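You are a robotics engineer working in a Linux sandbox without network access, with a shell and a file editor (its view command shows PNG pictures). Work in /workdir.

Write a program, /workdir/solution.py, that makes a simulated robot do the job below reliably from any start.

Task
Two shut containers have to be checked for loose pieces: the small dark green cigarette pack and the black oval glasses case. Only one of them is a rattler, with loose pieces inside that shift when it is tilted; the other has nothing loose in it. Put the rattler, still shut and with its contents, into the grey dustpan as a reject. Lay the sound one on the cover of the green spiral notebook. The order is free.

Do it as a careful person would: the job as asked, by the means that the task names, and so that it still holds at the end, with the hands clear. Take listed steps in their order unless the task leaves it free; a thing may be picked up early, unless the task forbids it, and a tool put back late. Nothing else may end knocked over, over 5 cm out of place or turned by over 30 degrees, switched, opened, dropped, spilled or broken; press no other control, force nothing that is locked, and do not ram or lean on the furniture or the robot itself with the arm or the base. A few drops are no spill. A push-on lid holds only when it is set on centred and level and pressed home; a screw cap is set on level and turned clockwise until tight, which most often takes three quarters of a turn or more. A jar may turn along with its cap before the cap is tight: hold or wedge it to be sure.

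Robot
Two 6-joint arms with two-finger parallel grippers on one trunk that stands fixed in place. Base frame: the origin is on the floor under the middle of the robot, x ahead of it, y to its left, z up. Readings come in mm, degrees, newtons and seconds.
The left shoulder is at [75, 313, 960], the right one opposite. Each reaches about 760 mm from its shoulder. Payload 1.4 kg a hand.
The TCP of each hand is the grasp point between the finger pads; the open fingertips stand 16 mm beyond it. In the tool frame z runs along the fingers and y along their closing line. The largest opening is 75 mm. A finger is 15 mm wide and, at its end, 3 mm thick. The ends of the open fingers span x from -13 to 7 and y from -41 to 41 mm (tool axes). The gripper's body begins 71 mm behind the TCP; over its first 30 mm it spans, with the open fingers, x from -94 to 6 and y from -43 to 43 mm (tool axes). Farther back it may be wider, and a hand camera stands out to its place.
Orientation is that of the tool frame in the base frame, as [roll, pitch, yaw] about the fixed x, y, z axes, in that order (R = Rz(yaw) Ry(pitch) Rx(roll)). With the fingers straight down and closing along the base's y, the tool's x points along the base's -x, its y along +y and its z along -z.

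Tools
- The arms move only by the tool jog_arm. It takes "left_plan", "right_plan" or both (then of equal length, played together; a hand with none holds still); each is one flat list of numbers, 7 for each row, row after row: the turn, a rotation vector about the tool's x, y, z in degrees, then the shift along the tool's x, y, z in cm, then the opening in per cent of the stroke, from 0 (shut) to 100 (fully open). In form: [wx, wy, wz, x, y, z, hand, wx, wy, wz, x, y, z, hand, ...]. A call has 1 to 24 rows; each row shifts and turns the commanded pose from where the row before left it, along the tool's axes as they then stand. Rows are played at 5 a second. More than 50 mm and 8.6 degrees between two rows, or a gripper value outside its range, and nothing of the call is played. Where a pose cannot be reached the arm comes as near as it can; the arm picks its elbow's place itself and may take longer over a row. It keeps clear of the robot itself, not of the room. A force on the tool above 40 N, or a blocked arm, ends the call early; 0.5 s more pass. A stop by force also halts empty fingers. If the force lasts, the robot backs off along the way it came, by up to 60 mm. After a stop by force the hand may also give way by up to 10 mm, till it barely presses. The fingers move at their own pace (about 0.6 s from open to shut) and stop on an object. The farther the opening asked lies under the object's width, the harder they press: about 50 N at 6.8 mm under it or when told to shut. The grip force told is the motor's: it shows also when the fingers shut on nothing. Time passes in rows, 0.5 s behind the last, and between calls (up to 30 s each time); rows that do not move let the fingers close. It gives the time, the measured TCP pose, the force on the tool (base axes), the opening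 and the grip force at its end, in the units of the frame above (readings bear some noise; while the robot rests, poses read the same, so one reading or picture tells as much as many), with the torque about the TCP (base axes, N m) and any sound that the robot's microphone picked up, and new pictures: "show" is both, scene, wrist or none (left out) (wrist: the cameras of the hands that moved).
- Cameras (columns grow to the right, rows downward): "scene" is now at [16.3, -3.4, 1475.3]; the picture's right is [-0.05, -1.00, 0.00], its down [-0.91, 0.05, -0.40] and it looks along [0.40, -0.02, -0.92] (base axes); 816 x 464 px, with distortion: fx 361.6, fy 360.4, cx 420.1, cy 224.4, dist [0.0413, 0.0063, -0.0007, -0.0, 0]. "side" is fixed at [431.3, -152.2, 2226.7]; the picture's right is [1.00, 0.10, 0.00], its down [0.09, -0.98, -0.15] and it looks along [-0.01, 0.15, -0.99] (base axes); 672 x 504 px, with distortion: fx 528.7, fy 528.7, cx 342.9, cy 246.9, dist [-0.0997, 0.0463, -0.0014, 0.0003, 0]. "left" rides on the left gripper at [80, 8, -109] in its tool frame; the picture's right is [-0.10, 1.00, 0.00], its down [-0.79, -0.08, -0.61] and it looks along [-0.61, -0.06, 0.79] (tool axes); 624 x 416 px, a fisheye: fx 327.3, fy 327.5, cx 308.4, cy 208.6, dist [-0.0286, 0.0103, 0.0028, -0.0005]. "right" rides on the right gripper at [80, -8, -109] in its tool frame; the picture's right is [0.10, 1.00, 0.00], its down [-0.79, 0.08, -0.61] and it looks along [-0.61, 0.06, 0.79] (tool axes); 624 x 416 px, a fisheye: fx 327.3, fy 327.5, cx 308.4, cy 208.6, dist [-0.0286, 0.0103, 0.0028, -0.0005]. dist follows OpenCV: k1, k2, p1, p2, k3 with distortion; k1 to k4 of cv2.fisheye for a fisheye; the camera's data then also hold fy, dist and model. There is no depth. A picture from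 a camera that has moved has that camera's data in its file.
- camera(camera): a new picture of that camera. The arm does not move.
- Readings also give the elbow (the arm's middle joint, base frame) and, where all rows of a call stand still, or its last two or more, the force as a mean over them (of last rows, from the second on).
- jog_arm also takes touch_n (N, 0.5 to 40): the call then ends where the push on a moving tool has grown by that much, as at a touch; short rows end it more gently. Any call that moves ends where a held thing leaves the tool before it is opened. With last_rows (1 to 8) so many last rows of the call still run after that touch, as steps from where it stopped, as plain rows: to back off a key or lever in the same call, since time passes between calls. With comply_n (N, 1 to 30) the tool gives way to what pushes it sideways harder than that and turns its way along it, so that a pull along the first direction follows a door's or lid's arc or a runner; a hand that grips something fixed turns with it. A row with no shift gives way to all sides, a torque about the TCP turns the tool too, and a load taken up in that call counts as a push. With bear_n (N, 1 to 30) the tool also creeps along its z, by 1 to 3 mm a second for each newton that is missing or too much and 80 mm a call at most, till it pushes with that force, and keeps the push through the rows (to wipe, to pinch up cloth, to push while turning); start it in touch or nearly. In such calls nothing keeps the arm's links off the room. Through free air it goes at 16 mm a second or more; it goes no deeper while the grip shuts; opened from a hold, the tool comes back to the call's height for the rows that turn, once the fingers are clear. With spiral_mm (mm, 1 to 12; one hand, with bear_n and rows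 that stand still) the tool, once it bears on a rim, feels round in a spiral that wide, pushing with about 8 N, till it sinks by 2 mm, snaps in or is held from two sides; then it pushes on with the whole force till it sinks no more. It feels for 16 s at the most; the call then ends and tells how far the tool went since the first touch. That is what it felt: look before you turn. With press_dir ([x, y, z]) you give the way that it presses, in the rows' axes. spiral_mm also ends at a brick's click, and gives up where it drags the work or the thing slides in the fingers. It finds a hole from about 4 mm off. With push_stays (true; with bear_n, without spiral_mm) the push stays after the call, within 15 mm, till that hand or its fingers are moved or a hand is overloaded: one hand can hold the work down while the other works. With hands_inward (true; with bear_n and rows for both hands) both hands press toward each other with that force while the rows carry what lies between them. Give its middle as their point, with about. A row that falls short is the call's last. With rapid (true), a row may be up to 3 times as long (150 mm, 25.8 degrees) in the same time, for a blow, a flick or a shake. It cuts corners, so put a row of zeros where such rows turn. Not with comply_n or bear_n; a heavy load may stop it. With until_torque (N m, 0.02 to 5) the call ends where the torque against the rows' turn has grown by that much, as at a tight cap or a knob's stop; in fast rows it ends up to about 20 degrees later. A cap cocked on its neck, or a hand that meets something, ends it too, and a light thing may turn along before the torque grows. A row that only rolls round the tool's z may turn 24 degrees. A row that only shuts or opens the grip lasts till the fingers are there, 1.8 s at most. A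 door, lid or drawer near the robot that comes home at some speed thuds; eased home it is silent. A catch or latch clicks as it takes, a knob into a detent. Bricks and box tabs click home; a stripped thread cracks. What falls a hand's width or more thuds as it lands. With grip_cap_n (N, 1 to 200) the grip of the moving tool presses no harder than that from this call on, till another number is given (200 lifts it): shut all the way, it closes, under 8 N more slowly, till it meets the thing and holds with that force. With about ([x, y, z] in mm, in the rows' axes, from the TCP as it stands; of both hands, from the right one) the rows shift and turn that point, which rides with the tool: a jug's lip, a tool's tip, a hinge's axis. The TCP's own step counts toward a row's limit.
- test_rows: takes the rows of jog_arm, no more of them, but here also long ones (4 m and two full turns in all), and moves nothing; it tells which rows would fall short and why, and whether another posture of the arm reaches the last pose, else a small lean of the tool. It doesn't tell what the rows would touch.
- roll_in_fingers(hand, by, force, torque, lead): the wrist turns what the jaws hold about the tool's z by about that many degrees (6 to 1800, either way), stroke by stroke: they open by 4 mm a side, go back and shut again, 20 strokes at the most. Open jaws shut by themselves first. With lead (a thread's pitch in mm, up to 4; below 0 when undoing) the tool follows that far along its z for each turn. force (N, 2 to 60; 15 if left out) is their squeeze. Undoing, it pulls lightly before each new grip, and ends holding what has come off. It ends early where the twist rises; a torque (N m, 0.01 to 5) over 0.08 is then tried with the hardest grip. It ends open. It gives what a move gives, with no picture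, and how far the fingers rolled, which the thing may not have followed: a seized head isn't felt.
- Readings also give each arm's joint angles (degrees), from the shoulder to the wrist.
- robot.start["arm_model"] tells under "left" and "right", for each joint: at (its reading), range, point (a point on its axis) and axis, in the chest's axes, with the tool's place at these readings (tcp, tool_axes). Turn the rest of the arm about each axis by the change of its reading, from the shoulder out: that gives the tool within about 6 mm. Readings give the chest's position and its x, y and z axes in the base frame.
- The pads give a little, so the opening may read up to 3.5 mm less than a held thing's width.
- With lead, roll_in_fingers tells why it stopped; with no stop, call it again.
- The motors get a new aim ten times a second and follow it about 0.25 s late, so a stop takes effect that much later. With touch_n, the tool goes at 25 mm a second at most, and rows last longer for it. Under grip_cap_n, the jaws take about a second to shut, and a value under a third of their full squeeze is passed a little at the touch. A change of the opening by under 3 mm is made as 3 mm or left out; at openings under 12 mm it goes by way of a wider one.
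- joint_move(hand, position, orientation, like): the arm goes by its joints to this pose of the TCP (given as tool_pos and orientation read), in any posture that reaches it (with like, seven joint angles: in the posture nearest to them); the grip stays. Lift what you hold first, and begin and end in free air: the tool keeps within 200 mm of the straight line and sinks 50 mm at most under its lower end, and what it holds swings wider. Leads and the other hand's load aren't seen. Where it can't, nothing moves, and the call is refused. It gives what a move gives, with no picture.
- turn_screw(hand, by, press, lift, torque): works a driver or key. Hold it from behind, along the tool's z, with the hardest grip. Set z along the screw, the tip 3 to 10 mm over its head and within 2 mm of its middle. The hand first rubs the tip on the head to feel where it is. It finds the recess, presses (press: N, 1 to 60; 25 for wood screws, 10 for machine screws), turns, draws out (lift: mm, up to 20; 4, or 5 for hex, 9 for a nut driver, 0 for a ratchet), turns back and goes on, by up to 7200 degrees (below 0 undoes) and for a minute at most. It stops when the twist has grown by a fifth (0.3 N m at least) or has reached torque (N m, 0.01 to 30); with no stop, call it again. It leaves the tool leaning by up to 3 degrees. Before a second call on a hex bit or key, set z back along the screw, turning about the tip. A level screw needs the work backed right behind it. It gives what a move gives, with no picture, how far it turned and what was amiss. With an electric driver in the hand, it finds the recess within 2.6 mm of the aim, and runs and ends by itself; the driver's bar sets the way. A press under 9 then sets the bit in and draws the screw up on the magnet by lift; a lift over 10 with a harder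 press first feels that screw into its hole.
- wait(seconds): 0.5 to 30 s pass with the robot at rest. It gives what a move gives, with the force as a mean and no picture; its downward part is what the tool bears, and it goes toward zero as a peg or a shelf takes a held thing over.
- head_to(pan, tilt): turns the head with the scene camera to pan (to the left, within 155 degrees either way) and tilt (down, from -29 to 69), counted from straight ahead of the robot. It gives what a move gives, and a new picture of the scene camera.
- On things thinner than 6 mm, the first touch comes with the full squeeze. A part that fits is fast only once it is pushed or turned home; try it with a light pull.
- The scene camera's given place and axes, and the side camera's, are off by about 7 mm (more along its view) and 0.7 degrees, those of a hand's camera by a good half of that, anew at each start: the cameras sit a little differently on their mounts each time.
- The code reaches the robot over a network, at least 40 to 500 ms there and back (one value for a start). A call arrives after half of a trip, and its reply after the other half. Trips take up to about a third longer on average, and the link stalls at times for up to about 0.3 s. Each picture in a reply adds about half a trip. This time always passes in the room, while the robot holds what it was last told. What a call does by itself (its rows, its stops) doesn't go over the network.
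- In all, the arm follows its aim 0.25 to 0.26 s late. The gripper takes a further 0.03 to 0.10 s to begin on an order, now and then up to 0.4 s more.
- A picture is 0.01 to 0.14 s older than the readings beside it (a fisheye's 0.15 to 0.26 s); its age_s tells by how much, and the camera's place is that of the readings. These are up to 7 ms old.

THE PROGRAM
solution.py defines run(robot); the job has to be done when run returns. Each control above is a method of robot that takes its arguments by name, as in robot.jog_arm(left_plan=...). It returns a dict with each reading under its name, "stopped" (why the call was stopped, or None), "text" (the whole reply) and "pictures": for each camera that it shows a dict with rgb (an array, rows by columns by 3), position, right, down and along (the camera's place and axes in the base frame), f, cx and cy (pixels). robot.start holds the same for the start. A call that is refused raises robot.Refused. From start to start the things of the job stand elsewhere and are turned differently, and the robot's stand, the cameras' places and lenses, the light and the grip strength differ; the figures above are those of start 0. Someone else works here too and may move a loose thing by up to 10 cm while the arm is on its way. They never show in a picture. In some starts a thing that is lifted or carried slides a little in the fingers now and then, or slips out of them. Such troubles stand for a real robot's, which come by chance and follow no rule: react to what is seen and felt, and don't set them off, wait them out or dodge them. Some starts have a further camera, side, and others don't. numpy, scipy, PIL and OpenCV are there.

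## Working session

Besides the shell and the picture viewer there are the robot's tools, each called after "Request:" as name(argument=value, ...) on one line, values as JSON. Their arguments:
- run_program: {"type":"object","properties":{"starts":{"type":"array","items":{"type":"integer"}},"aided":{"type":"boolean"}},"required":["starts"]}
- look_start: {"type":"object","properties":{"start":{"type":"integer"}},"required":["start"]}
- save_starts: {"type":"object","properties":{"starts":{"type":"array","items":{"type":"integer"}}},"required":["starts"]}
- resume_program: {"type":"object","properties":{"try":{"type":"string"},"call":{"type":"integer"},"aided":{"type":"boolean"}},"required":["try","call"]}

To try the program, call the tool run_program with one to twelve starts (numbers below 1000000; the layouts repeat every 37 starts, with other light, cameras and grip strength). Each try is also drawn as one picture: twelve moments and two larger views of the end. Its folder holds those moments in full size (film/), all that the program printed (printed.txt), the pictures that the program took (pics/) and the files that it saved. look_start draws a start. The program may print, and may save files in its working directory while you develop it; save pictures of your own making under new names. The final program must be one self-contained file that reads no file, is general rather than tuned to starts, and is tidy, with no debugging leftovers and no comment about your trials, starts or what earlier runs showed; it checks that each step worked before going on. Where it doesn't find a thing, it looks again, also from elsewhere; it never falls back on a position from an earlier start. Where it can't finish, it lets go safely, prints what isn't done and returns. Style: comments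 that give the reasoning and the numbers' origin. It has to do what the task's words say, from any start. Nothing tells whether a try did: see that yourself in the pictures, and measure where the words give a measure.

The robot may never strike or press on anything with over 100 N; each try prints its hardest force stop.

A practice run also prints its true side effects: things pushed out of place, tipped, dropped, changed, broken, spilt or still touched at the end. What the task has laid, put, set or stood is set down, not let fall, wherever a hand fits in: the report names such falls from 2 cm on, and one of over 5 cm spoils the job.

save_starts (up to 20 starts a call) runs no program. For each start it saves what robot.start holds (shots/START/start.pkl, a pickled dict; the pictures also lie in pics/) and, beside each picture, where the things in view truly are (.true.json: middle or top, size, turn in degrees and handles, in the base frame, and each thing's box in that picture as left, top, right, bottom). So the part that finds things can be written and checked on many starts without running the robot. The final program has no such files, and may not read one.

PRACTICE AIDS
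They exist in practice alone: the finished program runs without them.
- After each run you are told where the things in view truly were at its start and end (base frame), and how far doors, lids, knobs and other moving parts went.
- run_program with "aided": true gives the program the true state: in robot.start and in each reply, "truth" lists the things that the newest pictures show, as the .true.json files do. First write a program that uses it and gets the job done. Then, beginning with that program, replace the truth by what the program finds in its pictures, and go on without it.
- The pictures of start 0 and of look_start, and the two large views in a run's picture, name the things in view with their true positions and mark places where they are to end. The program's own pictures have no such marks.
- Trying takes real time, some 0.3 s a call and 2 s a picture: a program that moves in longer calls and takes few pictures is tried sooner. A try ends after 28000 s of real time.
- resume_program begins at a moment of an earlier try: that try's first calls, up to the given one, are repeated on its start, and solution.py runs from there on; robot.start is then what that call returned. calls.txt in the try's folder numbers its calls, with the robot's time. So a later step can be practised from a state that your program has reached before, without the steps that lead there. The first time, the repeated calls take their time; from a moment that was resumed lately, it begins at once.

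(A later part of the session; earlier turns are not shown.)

```bash
cd /workdir; cat src/d_arm.py
```

```text
# -------------------------------------------------------------------------------------- arms

class Trouble(Exception):
    """A step did not work. The job goes on from a fresh look."""


def facing(heading, lean, roll=0.0):
    """Axes of a hand that points down, leans toward `heading` and is then rolled.

    Without a roll its camera hangs on the underside, so it can lean 45 degrees at most at the desk.
    """
    return turn(2, heading) @ turn(1, np.pi - lean) @ turn(2, roll)


def hand_points(width):
    """Points all over a hand with that opening, in the tool's axes: the fingers' first."""
    fingers = [[x, side * (width / 2 + y), z] for side in (1, -1) for x, y, z in (
        (6, 2, 17), (-6, 2, 13), (7, 8, -12), (-25, 5, -12), (7, 16, -33), (7, 27, -55), (-50, 15, -55))]
    body = [[x, y, z] for x in range(-94, 7, 25) for y in (-43, 0, 43) for z in (-71, -101)]
    camera = [[x, y, z] for x in (68, 98) for y in (-22, 22) for z in (-102, -130)]
    wrist = [[x, y, -166] for x in (-80, -8) for y in (-36, 36)]
    return np.array(fingers + body + camera + wrist, float)


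OPEN_HAND = hand_points(75)


def headroom(tool):
    """How far a hand could sink before it meets the robot's own body.

    That is a wide plate which reaches to x = 165 and, with the margin that the robot keeps, z = 875.
    A steep ramp stands for its front face, so that paths climb over it smoothly.
    """
    x, _, z = apply(tool, OPEN_HAND).T
    return (z - 875 + 4 * np.maximum(x - 165, 0)).min()


def raised(tool):
    return shifted(tool, max(-headroom(tool), 0) * UP)


def in_steps(between, longest, widest):
    """The fewest poses along a path from between(0) to between(1) with steps that short, clear of the body."""
    for count in range(1, 100):
        path = [raised(between(part)) for part in np.linspace(0, 1, count + 1)]
        if all(np.linalg.norm(b[:3, 3] - a[:3, 3]) < longest
               and Rotation.from_matrix(a[:3, :3].T @ b[:3, :3]).magnitude() < widest for a, b in zip(path, path[1:])):
            break
    return path[1:]


class Reach:
    """Kinematics of one arm. Lengths and limits are those of robot.start['arm_model'].

    The joints are: swivel, shoulder, elbow, wrist pitch, wrist yaw and roll.
    """
    OFFSET, UPPER, FORE, BEND, WRIST = 20.0, 264.0, 252.3, rad(13.76), 74.0
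    TCP = np.array([44.0, 0.0, 166.3])      # from the last two joints, in the tool's axes
    # 5 degrees inside the limits. The elbow stays 18 degrees short of straight: nearer to it, the
    # joints' friction is reckoned as a force of over 40 N and stops the arm.
    LOW, HIGH = rad([-100, -83, 32, -83, -83, -113]), rad([100, 113, 170, 83, 83, 113])

    def __init__(self, side):
        self.side = side
        self.outward = 1 if side == 'left' else -1
        self.root = ROOTS[side]

    def links(self, q):
        """The places of shoulder, elbow, wrist and last joints, and the tool's pose."""
        swivel = turn(2, q[0])
        joints = [self.root + swivel[:, 0] * self.OFFSET]
        for length, pitch in ((self.UPPER, q[1]), (self.FORE, q[1] + q[2] - self.BEND), (self.WRIST, sum(q[1:4]))):
            joints.append(joints[-1] + swivel @ [np.sin(pitch), 0, np.cos(pitch)] * length)
        axes = swivel @ turn(1, sum(q[1:4])) @ turn(0, q[4]) @ turn(2, q[5])
        return joints, pose(joints[-1] + axes @ self.TCP, axes)

    def angles(self, tool):
        """Joint angles for a pose, elbow up. Out of reach, the elbow comes out straight."""
        x, y, z = tool[:3, 3] - tool[:3, :3] @ self.TCP - self.root
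        swivel = np.arctan2(y, x)
        axes = turn(2, -swivel) @ tool[:3, :3]
        pitch = np.arctan2(axes[0, 2], axes[2, 2]) % (2 * np.pi)
        out, up = np.hypot(x, y) - self.OFFSET - self.WRIST * np.sin(pitch), z - self.WRIST * np.cos(pitch)
        bend = np.arccos(np.clip((out ** 2 + up ** 2 - self.UPPER ** 2 - self.FORE ** 2)
                                 / (2 * self.UPPER * self.FORE), -1, 1))
        shoulder = np.arctan2(out, up) - np.arctan2(self.FORE * np.sin(bend), self.UPPER + self.FORE * np.cos(bend))
        elbow = bend + self.BEND
        return np.array([swivel, shoulder, elbow, pitch - shoulder - elbow,
                         -np.arcsin(np.clip(axes[1, 2], -1, 1)), np.arctan2(axes[1, 0], axes[1, 1])])

    def slack(self, tool):
        """How far the tightest joint is from its limit; below zero the pose is out of reach.

        Each 4 mm of headroom count as a degree.
        """
        q = self.angles(tool)
        slack = min((q - self.LOW).min(), (self.HIGH - q).min())
        return slack if slack < -0.1 else min(slack, rad(headroom(tool) / 4))

    def inward(self, place):
        """Level direction from a place toward the arm's root."""
        return (self.root - place) * [1, 1, 0] / apart(self.root, place)

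    def within_reach(self, tool):
        """The pose, drawn in as far as the elbow needs it and raised clear of the robot's body."""
        while self.angles(tool)[2] < self.LOW[2] and apart(tool[:3, 3], self.root) > 200:
            tool = shifted(tool, 2 * self.inward(tool[:3, 3]))
        return raised(tool)


class Arm(Reach):
    """One arm, with its last readings, its commanded pose and what its camera has taught it."""

    def __init__(self, robot, side):
        super().__init__(side)
        self.robot = robot
        self.readings = robot.start
        self.aim = self.tool            # the commanded pose, from which the rows count
        self.opening = 75.0             # as commanded
        self.load = None                # the kind of thing that is held,
        self.grip = None                # the tool's pose in that thing's frame,
        self.width = None               # the opening when it was gripped,
        self.source = None              # and the thing as it lay before
        self.sounds = 0                 # calls in which the microphone picked something up
        self.offset = np.zeros(3)       # from a place as the head sees it to the same in this arm's readings
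        self.mount, self.mount_quality = np.zeros(3), 0.0
        self.fit_camera()

    def read(self, name):
        return self.readings[f'{self.side}_{name}']

    @property
    def tool(self):
        return pose(self.read('tool_pos'), Rotation.from_euler('xyz', self.read('orientation'), degrees=True).as_matrix())

    def jog(self, path, **options):
        """One call of jog_arm through these poses, one to a row."""
        rows = []
        for target in path:
            step = np.linalg.inv(self.aim) @ target
            rows += [*Rotation.from_matrix(step[:3, :3]).as_rotvec(degrees=True), *step[:3, 3] / 10, self.opening / 0.75]
            self.aim = target
        try:
            self.readings = self.robot.jog_arm(**{f'{self.side}_plan': [float(v) for v in rows]}, **options)
        except self.robot.Refused as refusal:
            self.aim = self.tool
            raise Trouble(f'a move of the {self.side} arm was refused: {refusal}') from refusal
        heard = self.readings.get('heard')
        self.sounds += bool(heard) and 'thud' not in str(heard)     # a thud is something that fell

    def play(self, path, show=False, **options):
        """Go through these poses, and check that the arm got there and still has its load."""
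        for first in range(0, len(path), 24):
            if show and first + 24 >= len(path):
                options['show'] = 'wrist'
            self.jog(path[first:first + 24], **options)
            problem = self.readings['stopped']
            # A row that falls short ends the call too, but does not count as a stop.
            if not problem and 'out of reach' in self.readings['text']:
                problem = 'it did not get to where it was sent'
            if not problem and np.linalg.norm(self.tool[:3, 3] - self.aim[:3, 3]) > 50:
                problem = 'something holds it back'
                self.jog([self.tool], rapid=True)
            if problem:         # the robot's own command is then back at about where the tool is
                self.aim = self.tool
            # Fingers without force are either on their way to shut, or have only eased for a moment.
            if self.load and (problem or self.read('grasp_force') < self.load.squeeze / 4):
                self.jog([self.aim] * 5, **options)
            if self.load and self.read('width') < 12:
                problem, self.load = f'the {self.load.name} is no longer in the fingers', None
            if problem:
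                raise Trouble(f'{self.side} arm: {problem}')

    def line(self, aim, pace=20, rest=0, **options):
        """Straight to a commanded pose, by `pace` mm and 6 degrees a row at most, then `rest` rows at rest."""
        start = self.aim
        shift = aim[:3, 3] - start[:3, 3]
        spin = Rotation.from_matrix(start[:3, :3].T @ aim[:3, :3]).as_rotvec()
        path = in_steps(lambda part: pose(start[:3, 3] + shift * part, start[:3, :3] @ Rotation.from_rotvec(
            spin * part).as_matrix()), pace, rad(6))
        self.play(path + [path[-1]] * rest, **options)

    def move(self, target, **options):
        """Straight to a nearby pose, counted from where the tool is.

        The soft arm trails its command by up to 15 mm. So the next step of an approach makes up for
        what the one before left over.
        """
        tool = self.tool
        self.line(self.within_reach(pose(self.aim[:3, 3] + target[:3, 3] - tool[:3, 3],
                                         target[:3, :3] @ tool[:3, :3].T @ self.aim[:3, :3])), **options)

    def rise(self, height, **options):
        """Straight up, drawing in where the arm is stretched out."""
        self.line(self.within_reach(shifted(self.aim, height * UP)), **options)

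    def swing(self, *targets, rest=0, **options):
        """Long moves through free air, by the joints so that none meets its limit; slower with a load."""
        def between(start, target, part):
            first, last = self.angles(start), self.angles(target)
            tool = self.links(first + (last - first) * part)[1]
            return shifted(tool, max(start[2, 3] + (target[2, 3] - start[2, 3]) * part - tool[2, 3], 0) * UP)

        path = [self.aim]
        for target in map(self.within_reach, targets):
            path += in_steps(partial(between, path[-1], target), *((50, rad(11)) if self.load else (70, rad(14))))
            path.append(path[-1])           # fast rows would cut the corner without this rest
        self.play(path[1:] + [path[-1]] * rest, rapid=True, **options)

    def park(self):
        """Fold the arm out to its side, high above the desk and out of the head's view of it."""
        self.opening = 75.0
        parked = self.links(rad([72 * self.outward, 10, 88, 80, 0, 0]))[1]
        if not np.allclose(self.aim, parked, atol=0.01):
            self.swing(parked)

    def learn_offset(self, change):
        self.offset = np.clip(self.offset + change, -45, 45)

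    def fit_camera(self):
        """Keep the best fit of the open fingers; a dark background spoils some."""
        if self.read('width') > 73:
            mount, quality = fit_mount(View(self.readings['pictures'][self.side]), self.tool)
            if quality > max(self.mount_quality, 0.6):
                self.mount, self.mount_quality = mount, quality

    def hide_in(self, view):
        """Mask this arm and its load in another camera's picture. Its links are about 110 mm thick."""
        joints, tool = self.links(self.angles(self.tool))
        cube = np.array([[x, y, z] for x in (-55, 55) for y in (-55, 55) for z in (-55, 55)])
        for a, b in zip(joints, joints[1:]):
            view.hide(np.vstack([a + cube, b + cube]), 2)
        view.hide(apply(tool, hand_points(self.read('width'))))
        if self.load:
            view.hide(apply(tool @ np.linalg.inv(self.grip), self.load.hull))

    def view(self):
        """The picture that came with the last move, with the hand masked."""
        self.fit_camera()
        view = View(self.readings['pictures'][self.side])
        view.place -= self.tool[:3, :3] @ self.mount
        hide_hand(view, self.tool, self.read('width'))
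        return view
```

```bash
cd /workdir; cat src/e_plan.py
```

```text
# ---------------------------------------------------------------------------------- planning
# Choices are weighed by costs. A cost of 1 is a small drawback, and infinity rules a choice out.

TILT = rad(60)                          # loose things slide at 45 degrees at the latest
DEPTH = 18.5                            # height of the TCP over the foot of a thing that it grips
TIP = np.array([1.0, 0.0, 17.0])        # the end of the shut fingers, in the tool's axes


def gap(points, things):
    """The least room between these points and the things; below zero a point is inside one."""
    least = np.inf
    for thing in things:
        x, y, z = ((points - thing.place) @ turn(2, thing.yaw)).T
        for x0, x1, y0, y1, top in thing.kind.blocks:
            least = min(least, np.max([x0 - x, x - x1, y0 - y, y - y1, z - top], axis=0).min())
    return least


def footprint(thing):
    """Points along a container's outline; the case's round ends count as cut off by 5 mm."""
    x, y = np.array(thing.kind.size[:2]) / 2 - (5 if thing.kind is CASE else 0)
    return apply(thing.frame, along(rectangle(-x, x, y, 0), 25))


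def margin(points, goal):
    """How far these points lie inside the goal's bed; below zero one sticks out."""
    x0, x1, half_width, _ = goal.kind.bed
    x, y, _ = apply(np.linalg.inv(goal.frame), points).T
    return np.min([x - x0, x1 - x, half_width - np.abs(y)])


def strain(arm, thing, grip, things):
    """Cost of holding a thing where it lies.

    The head's places are off by about 20 mm, so 25 mm of room and 20 degrees in each joint should be spare.
    """
    tool = thing.frame @ grip
    slack = arm.slack(tool)
    if slack < 0:
        return np.inf
    higher = [other for other in things if other.place[2] + other.kind.size[2] > thing.place[2] + 3]
    room = gap(apply(tool, OPEN_HAND), higher)
    return np.inf if room < -3 else max(1 - slack / rad(20), 0) * 3 + max(1 - room / 25, 0) ** 2 * 6


def grips(kind):
    """Ways to hold a container across its width: (cost, the tool's pose in its frame).

    A lean of about 20 degrees lays more of the pads along the thing, which steadies it. Leaning farther
    adds reach, and so does holding it nearer to one end. The grip is deep, so that the thing can slide
    a long way before it falls: it leaves 2 mm under the tips.
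    """
    return [(((lean - 20) / 18) ** 2 + max(lean - 35, 0) / 5 + (shift / 14) ** 2,
             pose(turn(2, end) @ [-shift, 0, DEPTH], facing(end, rad(lean))))
            for end in (0, np.pi) for lean in (0, 10, 20, 28, 35, 40, 45) for shift in kind.shifts]


def way_in(kind, grip):
    """Where the fingers go down for a grip.

    The case and its strap leave them only 1 mm a side at the middle. So they go down 44 mm from it,
    where the strap is lower, and then glide along to the middle, which centres the case.
    """
    return pose([np.copysign(44, grip[0, 3]), 0, DEPTH + 2], grip[:3, :3]) if kind is CASE else grip


def holds_on(arm, thing, things):
    """The grips that this arm can take on a thing where it lies, with their costs."""
    found = [(cost + max(strain(arm, thing, tool, things) for tool in (grip, way_in(thing.kind, grip))), grip)
             for cost, grip in grips(thing.kind)]
    return [(cost, grip) for cost, grip in found if cost < np.inf]


def berths_on(goal, kind):
    """Places for a container on or in its goal: (cost, the container there), the best first."""
    x0, x1, half_width, height = goal.kind.bed
    found = []
    for yaw in goal.yaw + rad(np.arange(0, 360, 15)):
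        outline = footprint(Thing(kind, np.zeros(3), yaw))
        for x in np.arange(-45, 46, 15) + (x0 + x1) / 2:
            for y in np.linspace(-0.7, 0.7, 11) * half_width:
                berth = Thing(kind, apply(goal.frame, [x, y, height]), yaw)
                room = margin(outline + berth.place, goal)
                if room > (-8 if goal.kind is NOTEBOOK else 0):     # an end may overhang the cover, but not a wall
                    found.append((max(1 - room / 50, 0) ** 2 * 12 + np.hypot(x - (x0 + x1) / 2, y) / 60, berth))
    return sorted(found, key=lambda entry: entry[0])


def best_berth(arm, grip, berths, things):
    """The cheapest of these berths for a thing held with this grip: (cost, berth)."""
    best = np.inf, None
    for cost, berth in berths:
        if cost >= best[0]:
            break
        cost += strain(arm, berth, grip, things)
        if cost < best[0]:
            best = cost, berth
    return best


def bare_berths(view, ground, lifted, things):
    """Places on the bare desk for a container, each with the room that is left around it: a list for each turn.

    The floor is as grey as the desk, so only the area about `ground` counts, where things have lain.
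    """
    cell = 5.0
    plan = Plan(view, MIDDLE, 460, cell)
    log, usable = view.sample(view.log, plan.pixels)
    light = view.sample(view.paint, plan.pixels)[0][..., LIGHT]

    def covered(thing, rim):
        inside = np.abs((plan.places - thing.place) @ turn(2, thing.yaw))[..., :2] < np.array(thing.kind.size[:2]) / 2 + rim
        return inside.all(axis=2)

    # Edges of things are steeper than 4 % a cell; the arms' soft shadows are not.
    steep = np.hypot(*np.gradient(cv2.GaussianBlur(log, (0, 0), 0.8), axis=(0, 1))).max(axis=2) > 0.04
    bare = usable & (light > 0.5) & ~steep | covered(lifted, 25)        # the rim takes in its shadow and what it hides
    for thing in things:        # the dustpan's floor looks like the desk, too
        bare &= ~covered(thing, 0)
    room = cell * cv2.distanceTransform(np.uint8(bare), cv2.DIST_L2, 5)
    hull = cv2.convexHull(np.array(ground, np.float32)[:, :2].copy())
    spots = np.array([place for place, radius in zip(plan.places[20:-20:3, 20:-20:3].reshape(-1, 3), room[20:-20:3, 20:-20:3].flat)
                      if cv2.pointPolygonTest(hull, (float(place[0]), float(place[1])), True) > -0.8 * radius])
    found = []
    for yaw in rad(np.arange(0, 180, 15)):
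        outline = footprint(Thing(lifted.kind, np.zeros(3), yaw))
        cells = np.round((spots.reshape(-1, 1, 3) + outline - plan.places[0, 0]) / cell).astype(int)
        found.append([(least, Thing(lifted.kind, spot, yaw))
                      for spot, least in zip(spots, room[cells[..., 0], cells[..., 1]].min(axis=1)) if least >= cell])
    return found


def relay_berths(giver, taker, kind, choices, berths, things):
    """Of these places on the desk, those from which the taker can go on to one of the berths."""
    onward = [(cost + best_berth(taker, grip, berths, things)[0], grip) for cost, grip in grips(kind)]
    onward = sorted([(cost, grip) for cost, grip in onward if cost < np.inf], key=lambda entry: entry[0])[:16]

    def cramped(room):      # the open fingers stand out by up to 20 mm
        return max(1 - room / 30, 0) ** 2 * 10

    def far(place):         # a hand leans out easily from 380 to 520 mm
        return sum(max(abs(apart(place, arm.root) - 450) - 70, 0) for arm in (taker, giver)) / 40

    found = []
    for alike in choices:
        for room, berth in sorted(alike, key=lambda entry: cramped(entry[0]) + far(entry[1].place))[:18:2]:
            if gap(footprint(berth), things) > 8:
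                cost = cramped(room) + min([np.inf] + [cost + strain(taker, berth, grip, things) for cost, grip in onward])
                found += [(cost, berth), (cost, replace(berth, yaw=berth.yaw + np.pi))]
    return found


def pushing_pose(arm, tip, roll, tilt):
    """The steepest pose in which the shut fingers, coming from the arm's root, reach this place.

    Rolled on its side the hand can lean by 67 degrees before its body is as low as its tips. The
    fingers stand 44 mm off the wrist's axis, so turning them back toward it by 7 degrees adds reach.
    """
    for lean in rad(np.arange(25, 68, 2)):
        axes = tilt.T @ facing(bearing(tip - arm.root) - np.sign(roll) * rad(7), lean, roll)
        tool = pose(tip - axes @ TIP, axes)
        if arm.slack(tool) > (rad(10) if lean < rad(60) else 0):
            return tool
    return None


def pushed(starts, ways, friction):
    """How the pack moves when a fingertip is drawn from each start along its way, 2 mm at a step.

    Places, ways and turns are complex numbers in the frame that the pack has at first. It is slow
    pushing: the tip, 5 mm in radius, slides on the pack where the force would leave the cone of
    friction, and the desk resists a turn as if all the weight lay 40 mm from the middle.
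    Returns the pack's places and turns after each step.
    """
    places, turns = [np.zeros_like(starts)], [np.ones_like(starts)]
    x, y = np.array(PACK.size[:2]) / 2
    for distance in range(2, 82, 2):
        tip, way = (starts + distance * ways - places[-1]) / turns[-1], ways / turns[-1]
        contact = np.clip(tip.real, -x, x) + 1j * np.clip(tip.imag, -y, y)
        normal, lever = np.exp(1j * np.angle(contact - tip)), 1j * contact / 40
        sticking = way - lever * (way * lever.conj()).real / (1 + np.abs(lever) ** 2)
        force = normal * np.exp(1j * np.clip(np.angle(sticking / normal), -friction, friction))
        twist = (force * lever.conj()).real
        amount = np.maximum(5 - np.abs(contact - tip), 0) / np.maximum(((force + lever * twist) / normal).real, 0.3)
        places.append(places[-1] + turns[-1] * force * amount)
        turns.append(turns[-1] * np.exp(1j * twist * amount / 40))
    return np.array([places[1:], turns[1:]])


def best_stroke(arm, pack, things, tilt, chance):
    """A push with the shut fingers that brings the pack nearer: the tool's poses along it.

    The fingers slide on the pack's top, so they go down behind it, or as far behind as they reach.
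    Each stroke is weighed with little and with much friction, and 4 mm off its aim to each side.
    """
    def in_room(point):
        return apply(pack.frame, [point.real, point.imag, 6])       # the tips keep 6 mm over the desk

    def remoteness(place, spin):
        """Beyond 540 mm a grip may not reach. Near the tips' limit it also helps to have the pack turned
        by 30 degrees from the arm: they then reach a side whose push leads inward."""
        distance, askew = np.abs(place - root), np.arccos(np.abs(np.cos(np.angle((place - root) / spin))))
        return np.maximum(distance, 525) + 15 * np.abs(askew - rad(30)) * np.clip((distance - reach + 45) / 25, 0, 1)

    root = complex(*apply(np.linalg.inv(pack.frame), arm.root)[:2])
    reach = next(reach for reach in range(790, 0, -2) if pushing_pose(
        arm, in_room(root - reach * root / abs(root)), np.pi / 2, tilt) is not None)
    # The fingertips go down 13 mm from the pack's outline: their half width and the arm's error.
    ring = along(rectangle(-PACK.size[0] / 2 - 13, PACK.size[0] / 2 + 13, PACK.size[1] / 2 + 13, 0), 61)[1:] @ [1, 1j, 0]
    starts, ways = (grid.ravel() for grid in np.meshgrid(ring, np.exp(1j * rad(np.arange(0, 360, 15)))))
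    places, turns = np.stack([pushed(starts + error, ways, friction)
                              for error in (4, -4, 4j, -4j) for friction in rad([10, 35])], axis=1)
    ends = starts + np.arange(2, 82, 2)[:, None] * ways
    gains = remoteness(0, 1) - remoteness(places, turns).mean(axis=0) - 0.03 * np.abs(ends - starts)
    gains *= chance.uniform(0.85, 1, len(starts))       # so a stroke that did nothing is not simply repeated
    gains[np.maximum(np.abs(starts - root), np.abs(ends - root)) > reach] = 0
    for step, stroke in zip(*np.unravel_index(np.argsort(-gains, axis=None)[:600], gains.shape)):
        start, end = starts[stroke], ends[step, stroke]
        after = Thing(PACK, in_room(places[:, step, stroke].mean()), pack.yaw + np.angle(turns[:, step, stroke].mean()))
        if gains[step, stroke] < 1 or gap(footprint(after), things) < 5:
            continue
        # The fingers push with their straight edge, which is on the camera's side, if there is room for it.
        roll = np.copysign(np.pi / 2, (ways[stroke] / (start - root)).imag)
        for roll in (roll, -roll):
            path = [pushing_pose(arm, in_room(point), roll, tilt) for point in np.linspace(start, end, 3)]
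            if all(tool is not None and gap(apply(tool, hand_points(0)), things) > 8 for tool in path):
                return path
    return None


def tilted(arm, spot, heading, angle):
    """The tool's pose with its load tilted lengthwise above a spot, as low as both stay clear."""
    axes = turn(2, heading) @ arm.grip[:3, :3] @ turn(1, angle)
    points = np.vstack([hand_points(arm.load.size[1]), apply(np.linalg.inv(arm.grip), arm.load.hull)])
    return pose([*spot[:2], DESK + CARRY + 5 - (points @ axes[2]).min()], axes)


def tilting_poses(arm, spot):
    """Poses near a spot with the load level, tilted one way and tilted the other.

    The wrist can't tilt both ways in one place, so each pose has a place and a heading of its own.
    """
    steps = [np.array([x, y, 0]) for x in range(-150, 151, 50) for y in range(-150, 151, 50)]
    choices = []
    for angle in (0, TILT, -TILT):
        poses = [tilted(arm, spot, heading, angle) for heading in rad(np.arange(0, 360, 15))]
        choices.append([(np.linalg.norm(step) / 100, arm.angles(shifted(tool, step)), shifted(tool, step))
                        for tool in poses for step in steps if arm.slack(shifted(tool, step)) > rad(3 if angle else 10)])
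    if not all(choices):
        raise Trouble(f'the {arm.side} arm has no room to tilt the {arm.load.name}')
    costs, angles = ([np.array([choice[k] for choice in some]) for some in choices] for k in (0, 1))
    # Each tilted pose should be near the level one in its joints, and that near the present pose.
    ways = [costs[k] + np.linalg.norm(angles[0][:, None] - angles[k], axis=2) for k in (1, 2)]
    total = costs[0] + sum(way.min(axis=1) for way in ways) + np.linalg.norm(angles[0] - arm.angles(arm.aim), axis=1) / 4
    level = np.argmin(total)
    return choices[0][level][2], choices[1][ways[0][level].argmin()][2], choices[2][ways[1][level].argmin()][2]
```

```bash
cd /workdir; cat src/g_job.py; cat dev/tail.py; cat dev/build.sh; cat dev/sub.py
```

```text
# --------------------------------------------------------------------------------------- job

class Job:
    """Each round starts from a fresh look at the desk and does the next thing that is missing."""

    def __init__(self, robot):
        self.robot = robot
        self.arms = Arm(robot, 'left'), Arm(robot, 'right')
        self.things = {}        # as the head last saw them
        self.ground = []        # places where things have lain
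        self.overview = None    # the head's last picture with nothing in the way
        self.clutter = None     # its first, with the containers hidden: what still looks like that is neither of them
        self.postures = {}      # other faces on which a container may lie since it was last touched
        self.known_berths = {}  # by container and goal, for as long as the things lie as they do
        self.moves = {CASE: 0, PACK: 0}
        self.checks = {CASE: Check(), PACK: Check()}
        self.laid = {}          # where containers were set down, unless they have been touched since
        self.misses = 0         # rounds in a row that ended in trouble
        self.chance = np.random.default_rng(0)

    def goal_of(self, kind):
        """Exactly one container rattles. Pieces that fit in the pack may be too light to hear or feel,
        so it is the rattler unless the case shows signs, and the stronger ones."""
        rattler = CASE if self.checks[CASE].signs > max(self.checks[PACK].signs, 1) else PACK
        return DUSTPAN if kind is rattler else NOTEBOOK

    def views(self):
        """Pictures of the desk from ever other sides, each with its shift against the head's places."""
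        for pan, tilt in ((5, 55), (30, 48), (-25, 52)):
            yield View(self.robot.head_to(pan=pan, tilt=tilt)['pictures']['scene']), np.zeros(3)
        for arm in self.arms:       # from here a hand's camera sees the desk from x = 300 to 750 past its fingers
            arm.swing(pose([330, 240 * arm.outward, DESK + 280], facing(0, rad(12))), show=True)
            view = arm.view()
            arm.park()
            yield view, arm.offset

    def seek(self, kind, view, offset):
        """The best sighting of a thing in one view: its rank, and the thing in the head's places."""
        # An upset container shows so little of itself that it is looked for only where clutter is ruled out.
        expected, postures = self.laid.get(kind), self.postures.get(kind, ()) if view is self.overview else ()
        find = partial(find_from_afar, view, middles=TILES + offset)
        sighting = or_upset(find(kind, expected=expected), postures, find, expected)
        return rank(sighting, expected), Thing(kind, sighting.thing.place - offset, sighting.thing.yaw)

    def survey(self):
        """Find all four things, with both arms out of the way."""
        for arm in self.arms:
            arm.park()
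        ranks, things, eyes = dict.fromkeys((PACK, CASE, NOTEBOOK, DUSTPAN), 0), {}, {}
        for count, (view, offset) in enumerate(self.views()):
            if count == 0:
                self.overview = view
                if self.clutter:
                    view.rule_out(self.clutter)
            for kind in [kind for kind in ranks if ranks[kind] < 0.7]:
                sureness, thing = self.seek(kind, view, offset)
                if sureness > ranks[kind]:
                    ranks[kind], things[kind], eyes[kind] = sureness, thing, view.place
            # A thing in the clear ranks above 0.8, under glare or on a dark ground about 0.65, and clutter below 0.6.
            if min(ranks.values()) >= (0.7 if count < 2 else 0.6):
                break
        for kind in ranks:
            if ranks[kind] < 0.5:
                raise Trouble(f'the {kind.name} was not found')
        self.things = things
        if not self.clutter:
            self.clutter = self.overview
            for kind in (PACK, CASE):
                self.clutter.hide(apply(things[kind].frame, kind.hull))
        for kind in (PACK, CASE):       # what lies on a goal is higher than the desk, and so nearer to the eye
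            thing, eye = things[kind], eyes[kind]
            for goal in (NOTEBOOK, DUSTPAN):
                higher = thing.place + (eye - thing.place) * goal.bed[3] / (eye[2] - DESK)
                if margin([higher], things[goal]) > 0:
                    things[kind] = replace(thing, place=higher)
        self.ground += [thing.place for thing in self.things.values()]
        self.ground += list(apply(self.things[NOTEBOOK].frame, rectangle(-90, 90, 60, 0)))

    def goals_have_moved(self, arm):
        """Look past the working arm at the notebook and the dustpan, and note any new place."""
        view = View(self.robot.camera(camera='scene')['pictures']['scene'])
        arm.hide_in(view)
        changed = False
        for kind in (NOTEBOOK, DUSTPAN):
            old = self.things[kind]
            there = refine(view, old)
            if there.seen > 0.3 and there.quality > 0.75 and not moved(there.thing, old, 12, 6):
                continue
            new = find_from_afar(view, kind, [old.place], 130)
            if new.seen > 0.3 and new.quality > max(0.7, there.quality) and moved(new.thing, old, 12, 6):
                self.things[kind], changed = new.thing, True
        if changed:
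            self.known_berths.clear()
        return changed

    def missing(self):
        """The containers that are not yet checked and at their goals. The head's places of two things
        in one picture agree within about 10 mm, so that much more may seem to stick out than was planned."""
        return [kind for kind in (CASE, PACK) if not self.checks[kind].done or kind not in self.laid
                or margin(footprint(self.things[kind]), self.things[self.goal_of(kind)]) < -18]

    def nearest_arm(self, thing):
        return min(self.arms, key=lambda arm: apart(arm.root, thing.place))

    def seen_by(self, arm, kind):
        """A thing, and the list of the others, in an arm's own readings."""
        things = {key: replace(thing, place=thing.place + arm.offset) for key, thing in self.things.items()}
        return things.pop(kind), list(things.values())

    def berths(self, arm, kind):
        """Where a container may be taken, in this arm's readings: to its goal, or to the desk, where
        the arm that is nearest to that goal takes it with a new grip. Each such stop costs more."""
        goal = self.things[self.goal_of(kind)]
        if (kind, goal) not in self.known_berths:       # they take a second to work out, while a load may slide
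            giver, taker = self.nearest_arm(self.things[kind]), self.nearest_arm(goal)
            others = [thing for key, thing in self.things.items() if key is not kind]
            direct, choices = berths_on(goal, kind), bare_berths(self.overview, self.ground, self.things[kind], others)
            relays = relay_berths(giver, taker, kind, choices, direct, others)
            relays = [(cost + 2 + 2 * self.moves[kind], berth) for cost, berth in relays]
            self.known_berths[kind, goal] = sorted(direct + relays, key=lambda entry: entry[0])
        return [(cost, replace(berth, place=berth.place + arm.offset)) for cost, berth in self.known_berths[kind, goal]]

    def plan(self, kind):
        """The arm, grip and berth for a container's next move. After trouble, chance brings in other grips."""
        plans = []
        for arm in self.arms:
            thing, others = self.seen_by(arm, kind)
            holds = holds_on(arm, thing, others)
            berths = self.berths(arm, kind) if holds else []
            for cost, grip in holds:
                onward, berth = best_berth(arm, grip, berths, others)
                if berth:
                    plans.append((cost + onward + self.chance.uniform(0, 2 * max(self.misses - 1, 0)), arm, grip, berth))
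        if not plans:
            raise Trouble(f'no arm can take the {kind.name} to the {self.goal_of(kind).name}')
        return min(plans, key=lambda plan: plan[0])[1:]

    def bring(self, kind):
        """Pick a container up, check it if that is still to do, and set it down at or nearer to its goal."""
        arm, grip, berth = self.plan(kind)
        before = arm.offset
        self.laid.pop(kind, None)
        postures, self.postures[kind] = self.postures.get(kind, ()), UPSET[kind]
        pick_up(arm, self.seen_by(arm, kind)[0], grip, postures)
        if not self.checks[kind].done:      # near the berth is well inside the desk's edges, should it fall
            self.checks[kind].tilt(arm, 0.3 * arm.source.place + 0.7 * (berth.place + arm.offset - before))
        for _ in range(4):
            _, berth = best_berth(arm, arm.grip, self.berths(arm, kind), self.seen_by(arm, kind)[1])
            if berth is None:
                raise Trouble(f'the {kind.name} is not held so that it could be set down at its goal')
            arm.swing(shifted(berth.frame @ arm.grip, CARRY * UP), show=True)
            has_slid(arm)
            if self.goals_have_moved(arm):
                continue
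            arm.move(shifted(berth.frame @ arm.grip, 22 * UP))
            if not self.goals_have_moved(arm):
                break
            arm.rise(CARRY - 10)
        else:
            raise Trouble(f'the goal of the {kind.name} does not stay in one place')
        if lower(arm, berth) > 22:      # the arm's own error in height is 12 mm at most
            raise Trouble(f'something is under the {kind.name}')
        let_go(arm)
        self.laid[kind] = replace(berth, place=(berth.place - arm.offset) * [1, 1, 0] + DESK * UP)
        self.postures[kind] = () if arm.source.kind is kind else UPSET[kind]
        self.moves[kind] += 1

    def advance(self):
        """Do the next step. A pack beyond a good grip's reach is drawn in first: the low hand needs the room
        that the case would take up on the notebook."""
        missing = self.missing()
        if PACK in missing:
            arm = self.nearest_arm(self.things[PACK])
            pack, others = self.seen_by(arm, PACK)
            if apart(pack.place, arm.root) > 540 and not any(cost < 3.5 for cost, _ in holds_on(arm, pack, others)):
                return pull_in(arm, pack, others, self.postures.get(PACK, ()), self.chance)
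        return self.bring(missing[0])

    def recover(self):
        """Leave both hands empty and above everything. A load goes back to where it came from."""
        for arm in self.arms:
            for attempt in range(4):
                try:
                    if arm.load:
                        if attempt < 2:
                            arm.rise(max(DESK + CARRY + 30 - arm.tool[2, 3], 0))
                            arm.swing(shifted(arm.source.frame @ arm.grip, CARRY * UP))
                        else:       # the way back is barred, so it goes down where it is
                            frame = arm.tool @ np.linalg.inv(arm.grip)
                            arm.source = Thing(arm.load, np.array([*frame[:2, 3], DESK]), bearing(frame[:3, 0]))
                        lower(arm, arm.source)
                        let_go(arm)
                    if arm.tool[2, 3] < DESK + CARRY + 20:
                        if arm.opening == 0 and arm.read('width') > 3:      # something is between the fingers
                            arm.opening = min(arm.read('width') + 10, 75)
                            arm.play([arm.aim] * 2)
                        arm.rise(DESK + CARRY + 45 - arm.tool[2, 3])
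                    break
                except Trouble as trouble:
                    print(f'While clearing the {arm.side} hand: {trouble}.')

    def work(self):
        """A job without trouble takes 3 to 8 rounds; give up after 30, or after 10 bad ones in a row."""
        for rounds_left in range(30, -1, -1):
            try:
                self.survey()
                if not self.missing():
                    print('Done:', ' and '.join(f'the {kind.name} lies {"in" if self.goal_of(kind) is DUSTPAN else "on"} '
                                                f'the {self.goal_of(kind).name}' for kind in (CASE, PACK)) + '.')
                    return
                if not rounds_left:
                    break
                self.advance()
                self.misses = 0
            except Trouble as trouble:
                print(f'Looking again: {trouble}.')
                self.recover()
                self.misses += 1
                if self.misses == 10:
                    break
        for kind in self.missing() if self.things else (CASE, PACK):
            print(f'Not done: the {kind.name} is not', 'set down at its goal.' if self.checks[kind].done else 'checked and sorted.')


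def run(robot):
    Job(robot).work()


# ---- development logging (not part of the final program)
import pickle as _pickle, time as _time
_LOG = []
def _say(*a):
    with open('trace.txt', 'a') as f: print(*a, file=f)
def _n(v, d=0): return '[' + ' '.join('%.*f' % (d, x) for x in np.ravel(v)) + ']'
def _th(t): return '%s %s %.0f' % (t.kind.name.split()[-1], _n(t.place), np.degrees(wrap(t.yaw)))
_PH = ['']; _CUR = ['']
class _Robot:
    def __init__(s, r): s.r = r; s.start = r.start; s.Refused = r.Refused; s.n = 0; _LOG.append(dict(call='start', r=r.start, ph='', n=0))
    def __getattr__(s, name):
        def call(**k):
            s.n += 1; r = getattr(s.r, name)(**k); _LOG.append(dict(call=name, k=k, r=r, ph=_PH[-1], n=s.n)); _Robot.last = s.n; return r
        return call
def _truth():
    for e in _LOG[::-1]:
        if e['r'].get('pictures'): return {t['name']: t for t in e['r'].get('truth') or []}
def _wrap(name, after=None, owner=None):
    f = getattr(owner, name) if owner else globals()[name]
    def g(*a, **k):
        for x in a:
            if isinstance(x, Thing) and not after: _CUR[0] = x.kind.name
        if not after: _PH.append(name); _say('==', name, *[_th(x) for x in a if isinstance(x, Thing)])
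        try: out = f(*a, **k)
        except Trouble as t:
            if not after: _say('!!', name, t)
            raise
        finally:
            if not after: _PH.pop()
        if after: after(out, *a, **k)
        elif isinstance(out, float): _say('  ->', round(out, 2))
        return out
    setattr(owner, name, g) if owner else globals().__setitem__(name, g)
def _sight(s, view, *a, **k):
    t = _truth().get(s.thing.kind.name); _LOG[-1].setdefault('sight', []).append((s.thing.kind.name, s.thing.place, s.thing.yaw, s.tilt, s.seen, s.quality))
    _say('   see', _th(s.thing), '' if s.thing.kind in (PACK, CASE, NOTEBOOK, DUSTPAN) else 'UPSET%d' % s.thing.kind.size[2], 'q%.2f s%.2f' % (s.quality, s.seen), _n(Rotation.from_matrix(s.tilt).as_rotvec(degrees=True)[:2], 1), 'TRUE %s %s t%s' % (_n(t['centre']), t['yaw'], t['tilt']) if t else '')
_play = Arm.play
def _logged(a, path, *x, **k):
    try: _play(a, path, *x, **k)
    finally:
        r = a.readings; _LOG[-1].update(side=a.side, aim=a.aim, load=a.load and a.load.name, grip=a.grip, mount=a.mount, offset=a.offset)
        _say('%d %s t%.1f n%d at%s err%s e%.0f F%s w%.1f g%.0f' % (_Robot.last, a.side[0], r['time_s'], len(path), _n(a.tool[:3, 3]), _n(a.tool[:3, 3] - a.aim[:3, 3]), a.read('joint angles')[3], _n(a.read('contact_force')), a.read('width'), a.read('grasp_force')), (lambda t: 'T%s t%s' % (_n(t['centre']), t['tilt']) if t else '')(_tr(_CUR[0])), r.get('heard') or '', (r['stopped'] or '')[:150])
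Arm.play = _logged
for _f in ('find_from_afar', 'find_from_hand'): _wrap(_f, _sight)
for _f in ('pull_in', 'pick_up', 'lower'): _wrap(_f)
for _f in ('survey', 'recover'): _wrap(_f, None, Job)
def _tr(name):
    for e in _LOG[::-1]:
        for t in e['r'].get('truth') or []:
            if t['name'] == name: return t
def _sunk(out, arm):
    t = _tr(arm.load.name)
    _say('   held', _n(arm.grip[:3, 3], 1), out, 'TRUE dz %.0f t%s' % (arm.tool[2, 3] - t['centre'][2] + arm.load.size[2] / 2, t['tilt']) if t else '')
_wrap('has_slid', _sunk)
_wrap('strap_side', lambda out, *a: _say('   strap %.2f' % out))
_wrap('tilt', lambda out, c, *a: _say('   check', _n(c.shifts, 3), c.sounds, c.done), Check)
_wrap('goals_have_moved', lambda out, j, a: _say('   goals moved', out), Job)
_wrap('plan', lambda out, j, k: _say('   plan', out[0].side, 'lean %.0f shift %.0f' % (np.degrees(np.arccos(-out[1][2, 2])), np.hypot(*out[1][:2, 3])), _th(out[2])), Job)
_run = run
def run(robot):
    try: _run(_Robot(robot))
    finally: _pickle.dump(_LOG, open('log.pkl', 'wb'))
#!/bin/sh
cd /workdir
python - "$@" <<'P'
import glob,sys
s='\n\n'.join(open(f).read().strip('\n')+'\n' for f in sorted(glob.glob('src/*.py')))
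for f in sys.argv[1:]: s+=open(f).read()
open('solution.py','w').write(s)
P
python -c "import solution"
def sub(path, *pairs):
    s=open(path).read()
    for a,b in pairs:
        assert s.count(a)==1,(path,a,s.count(a))
        s=s.replace(a,b)
    open(path,'w').write(s)
```

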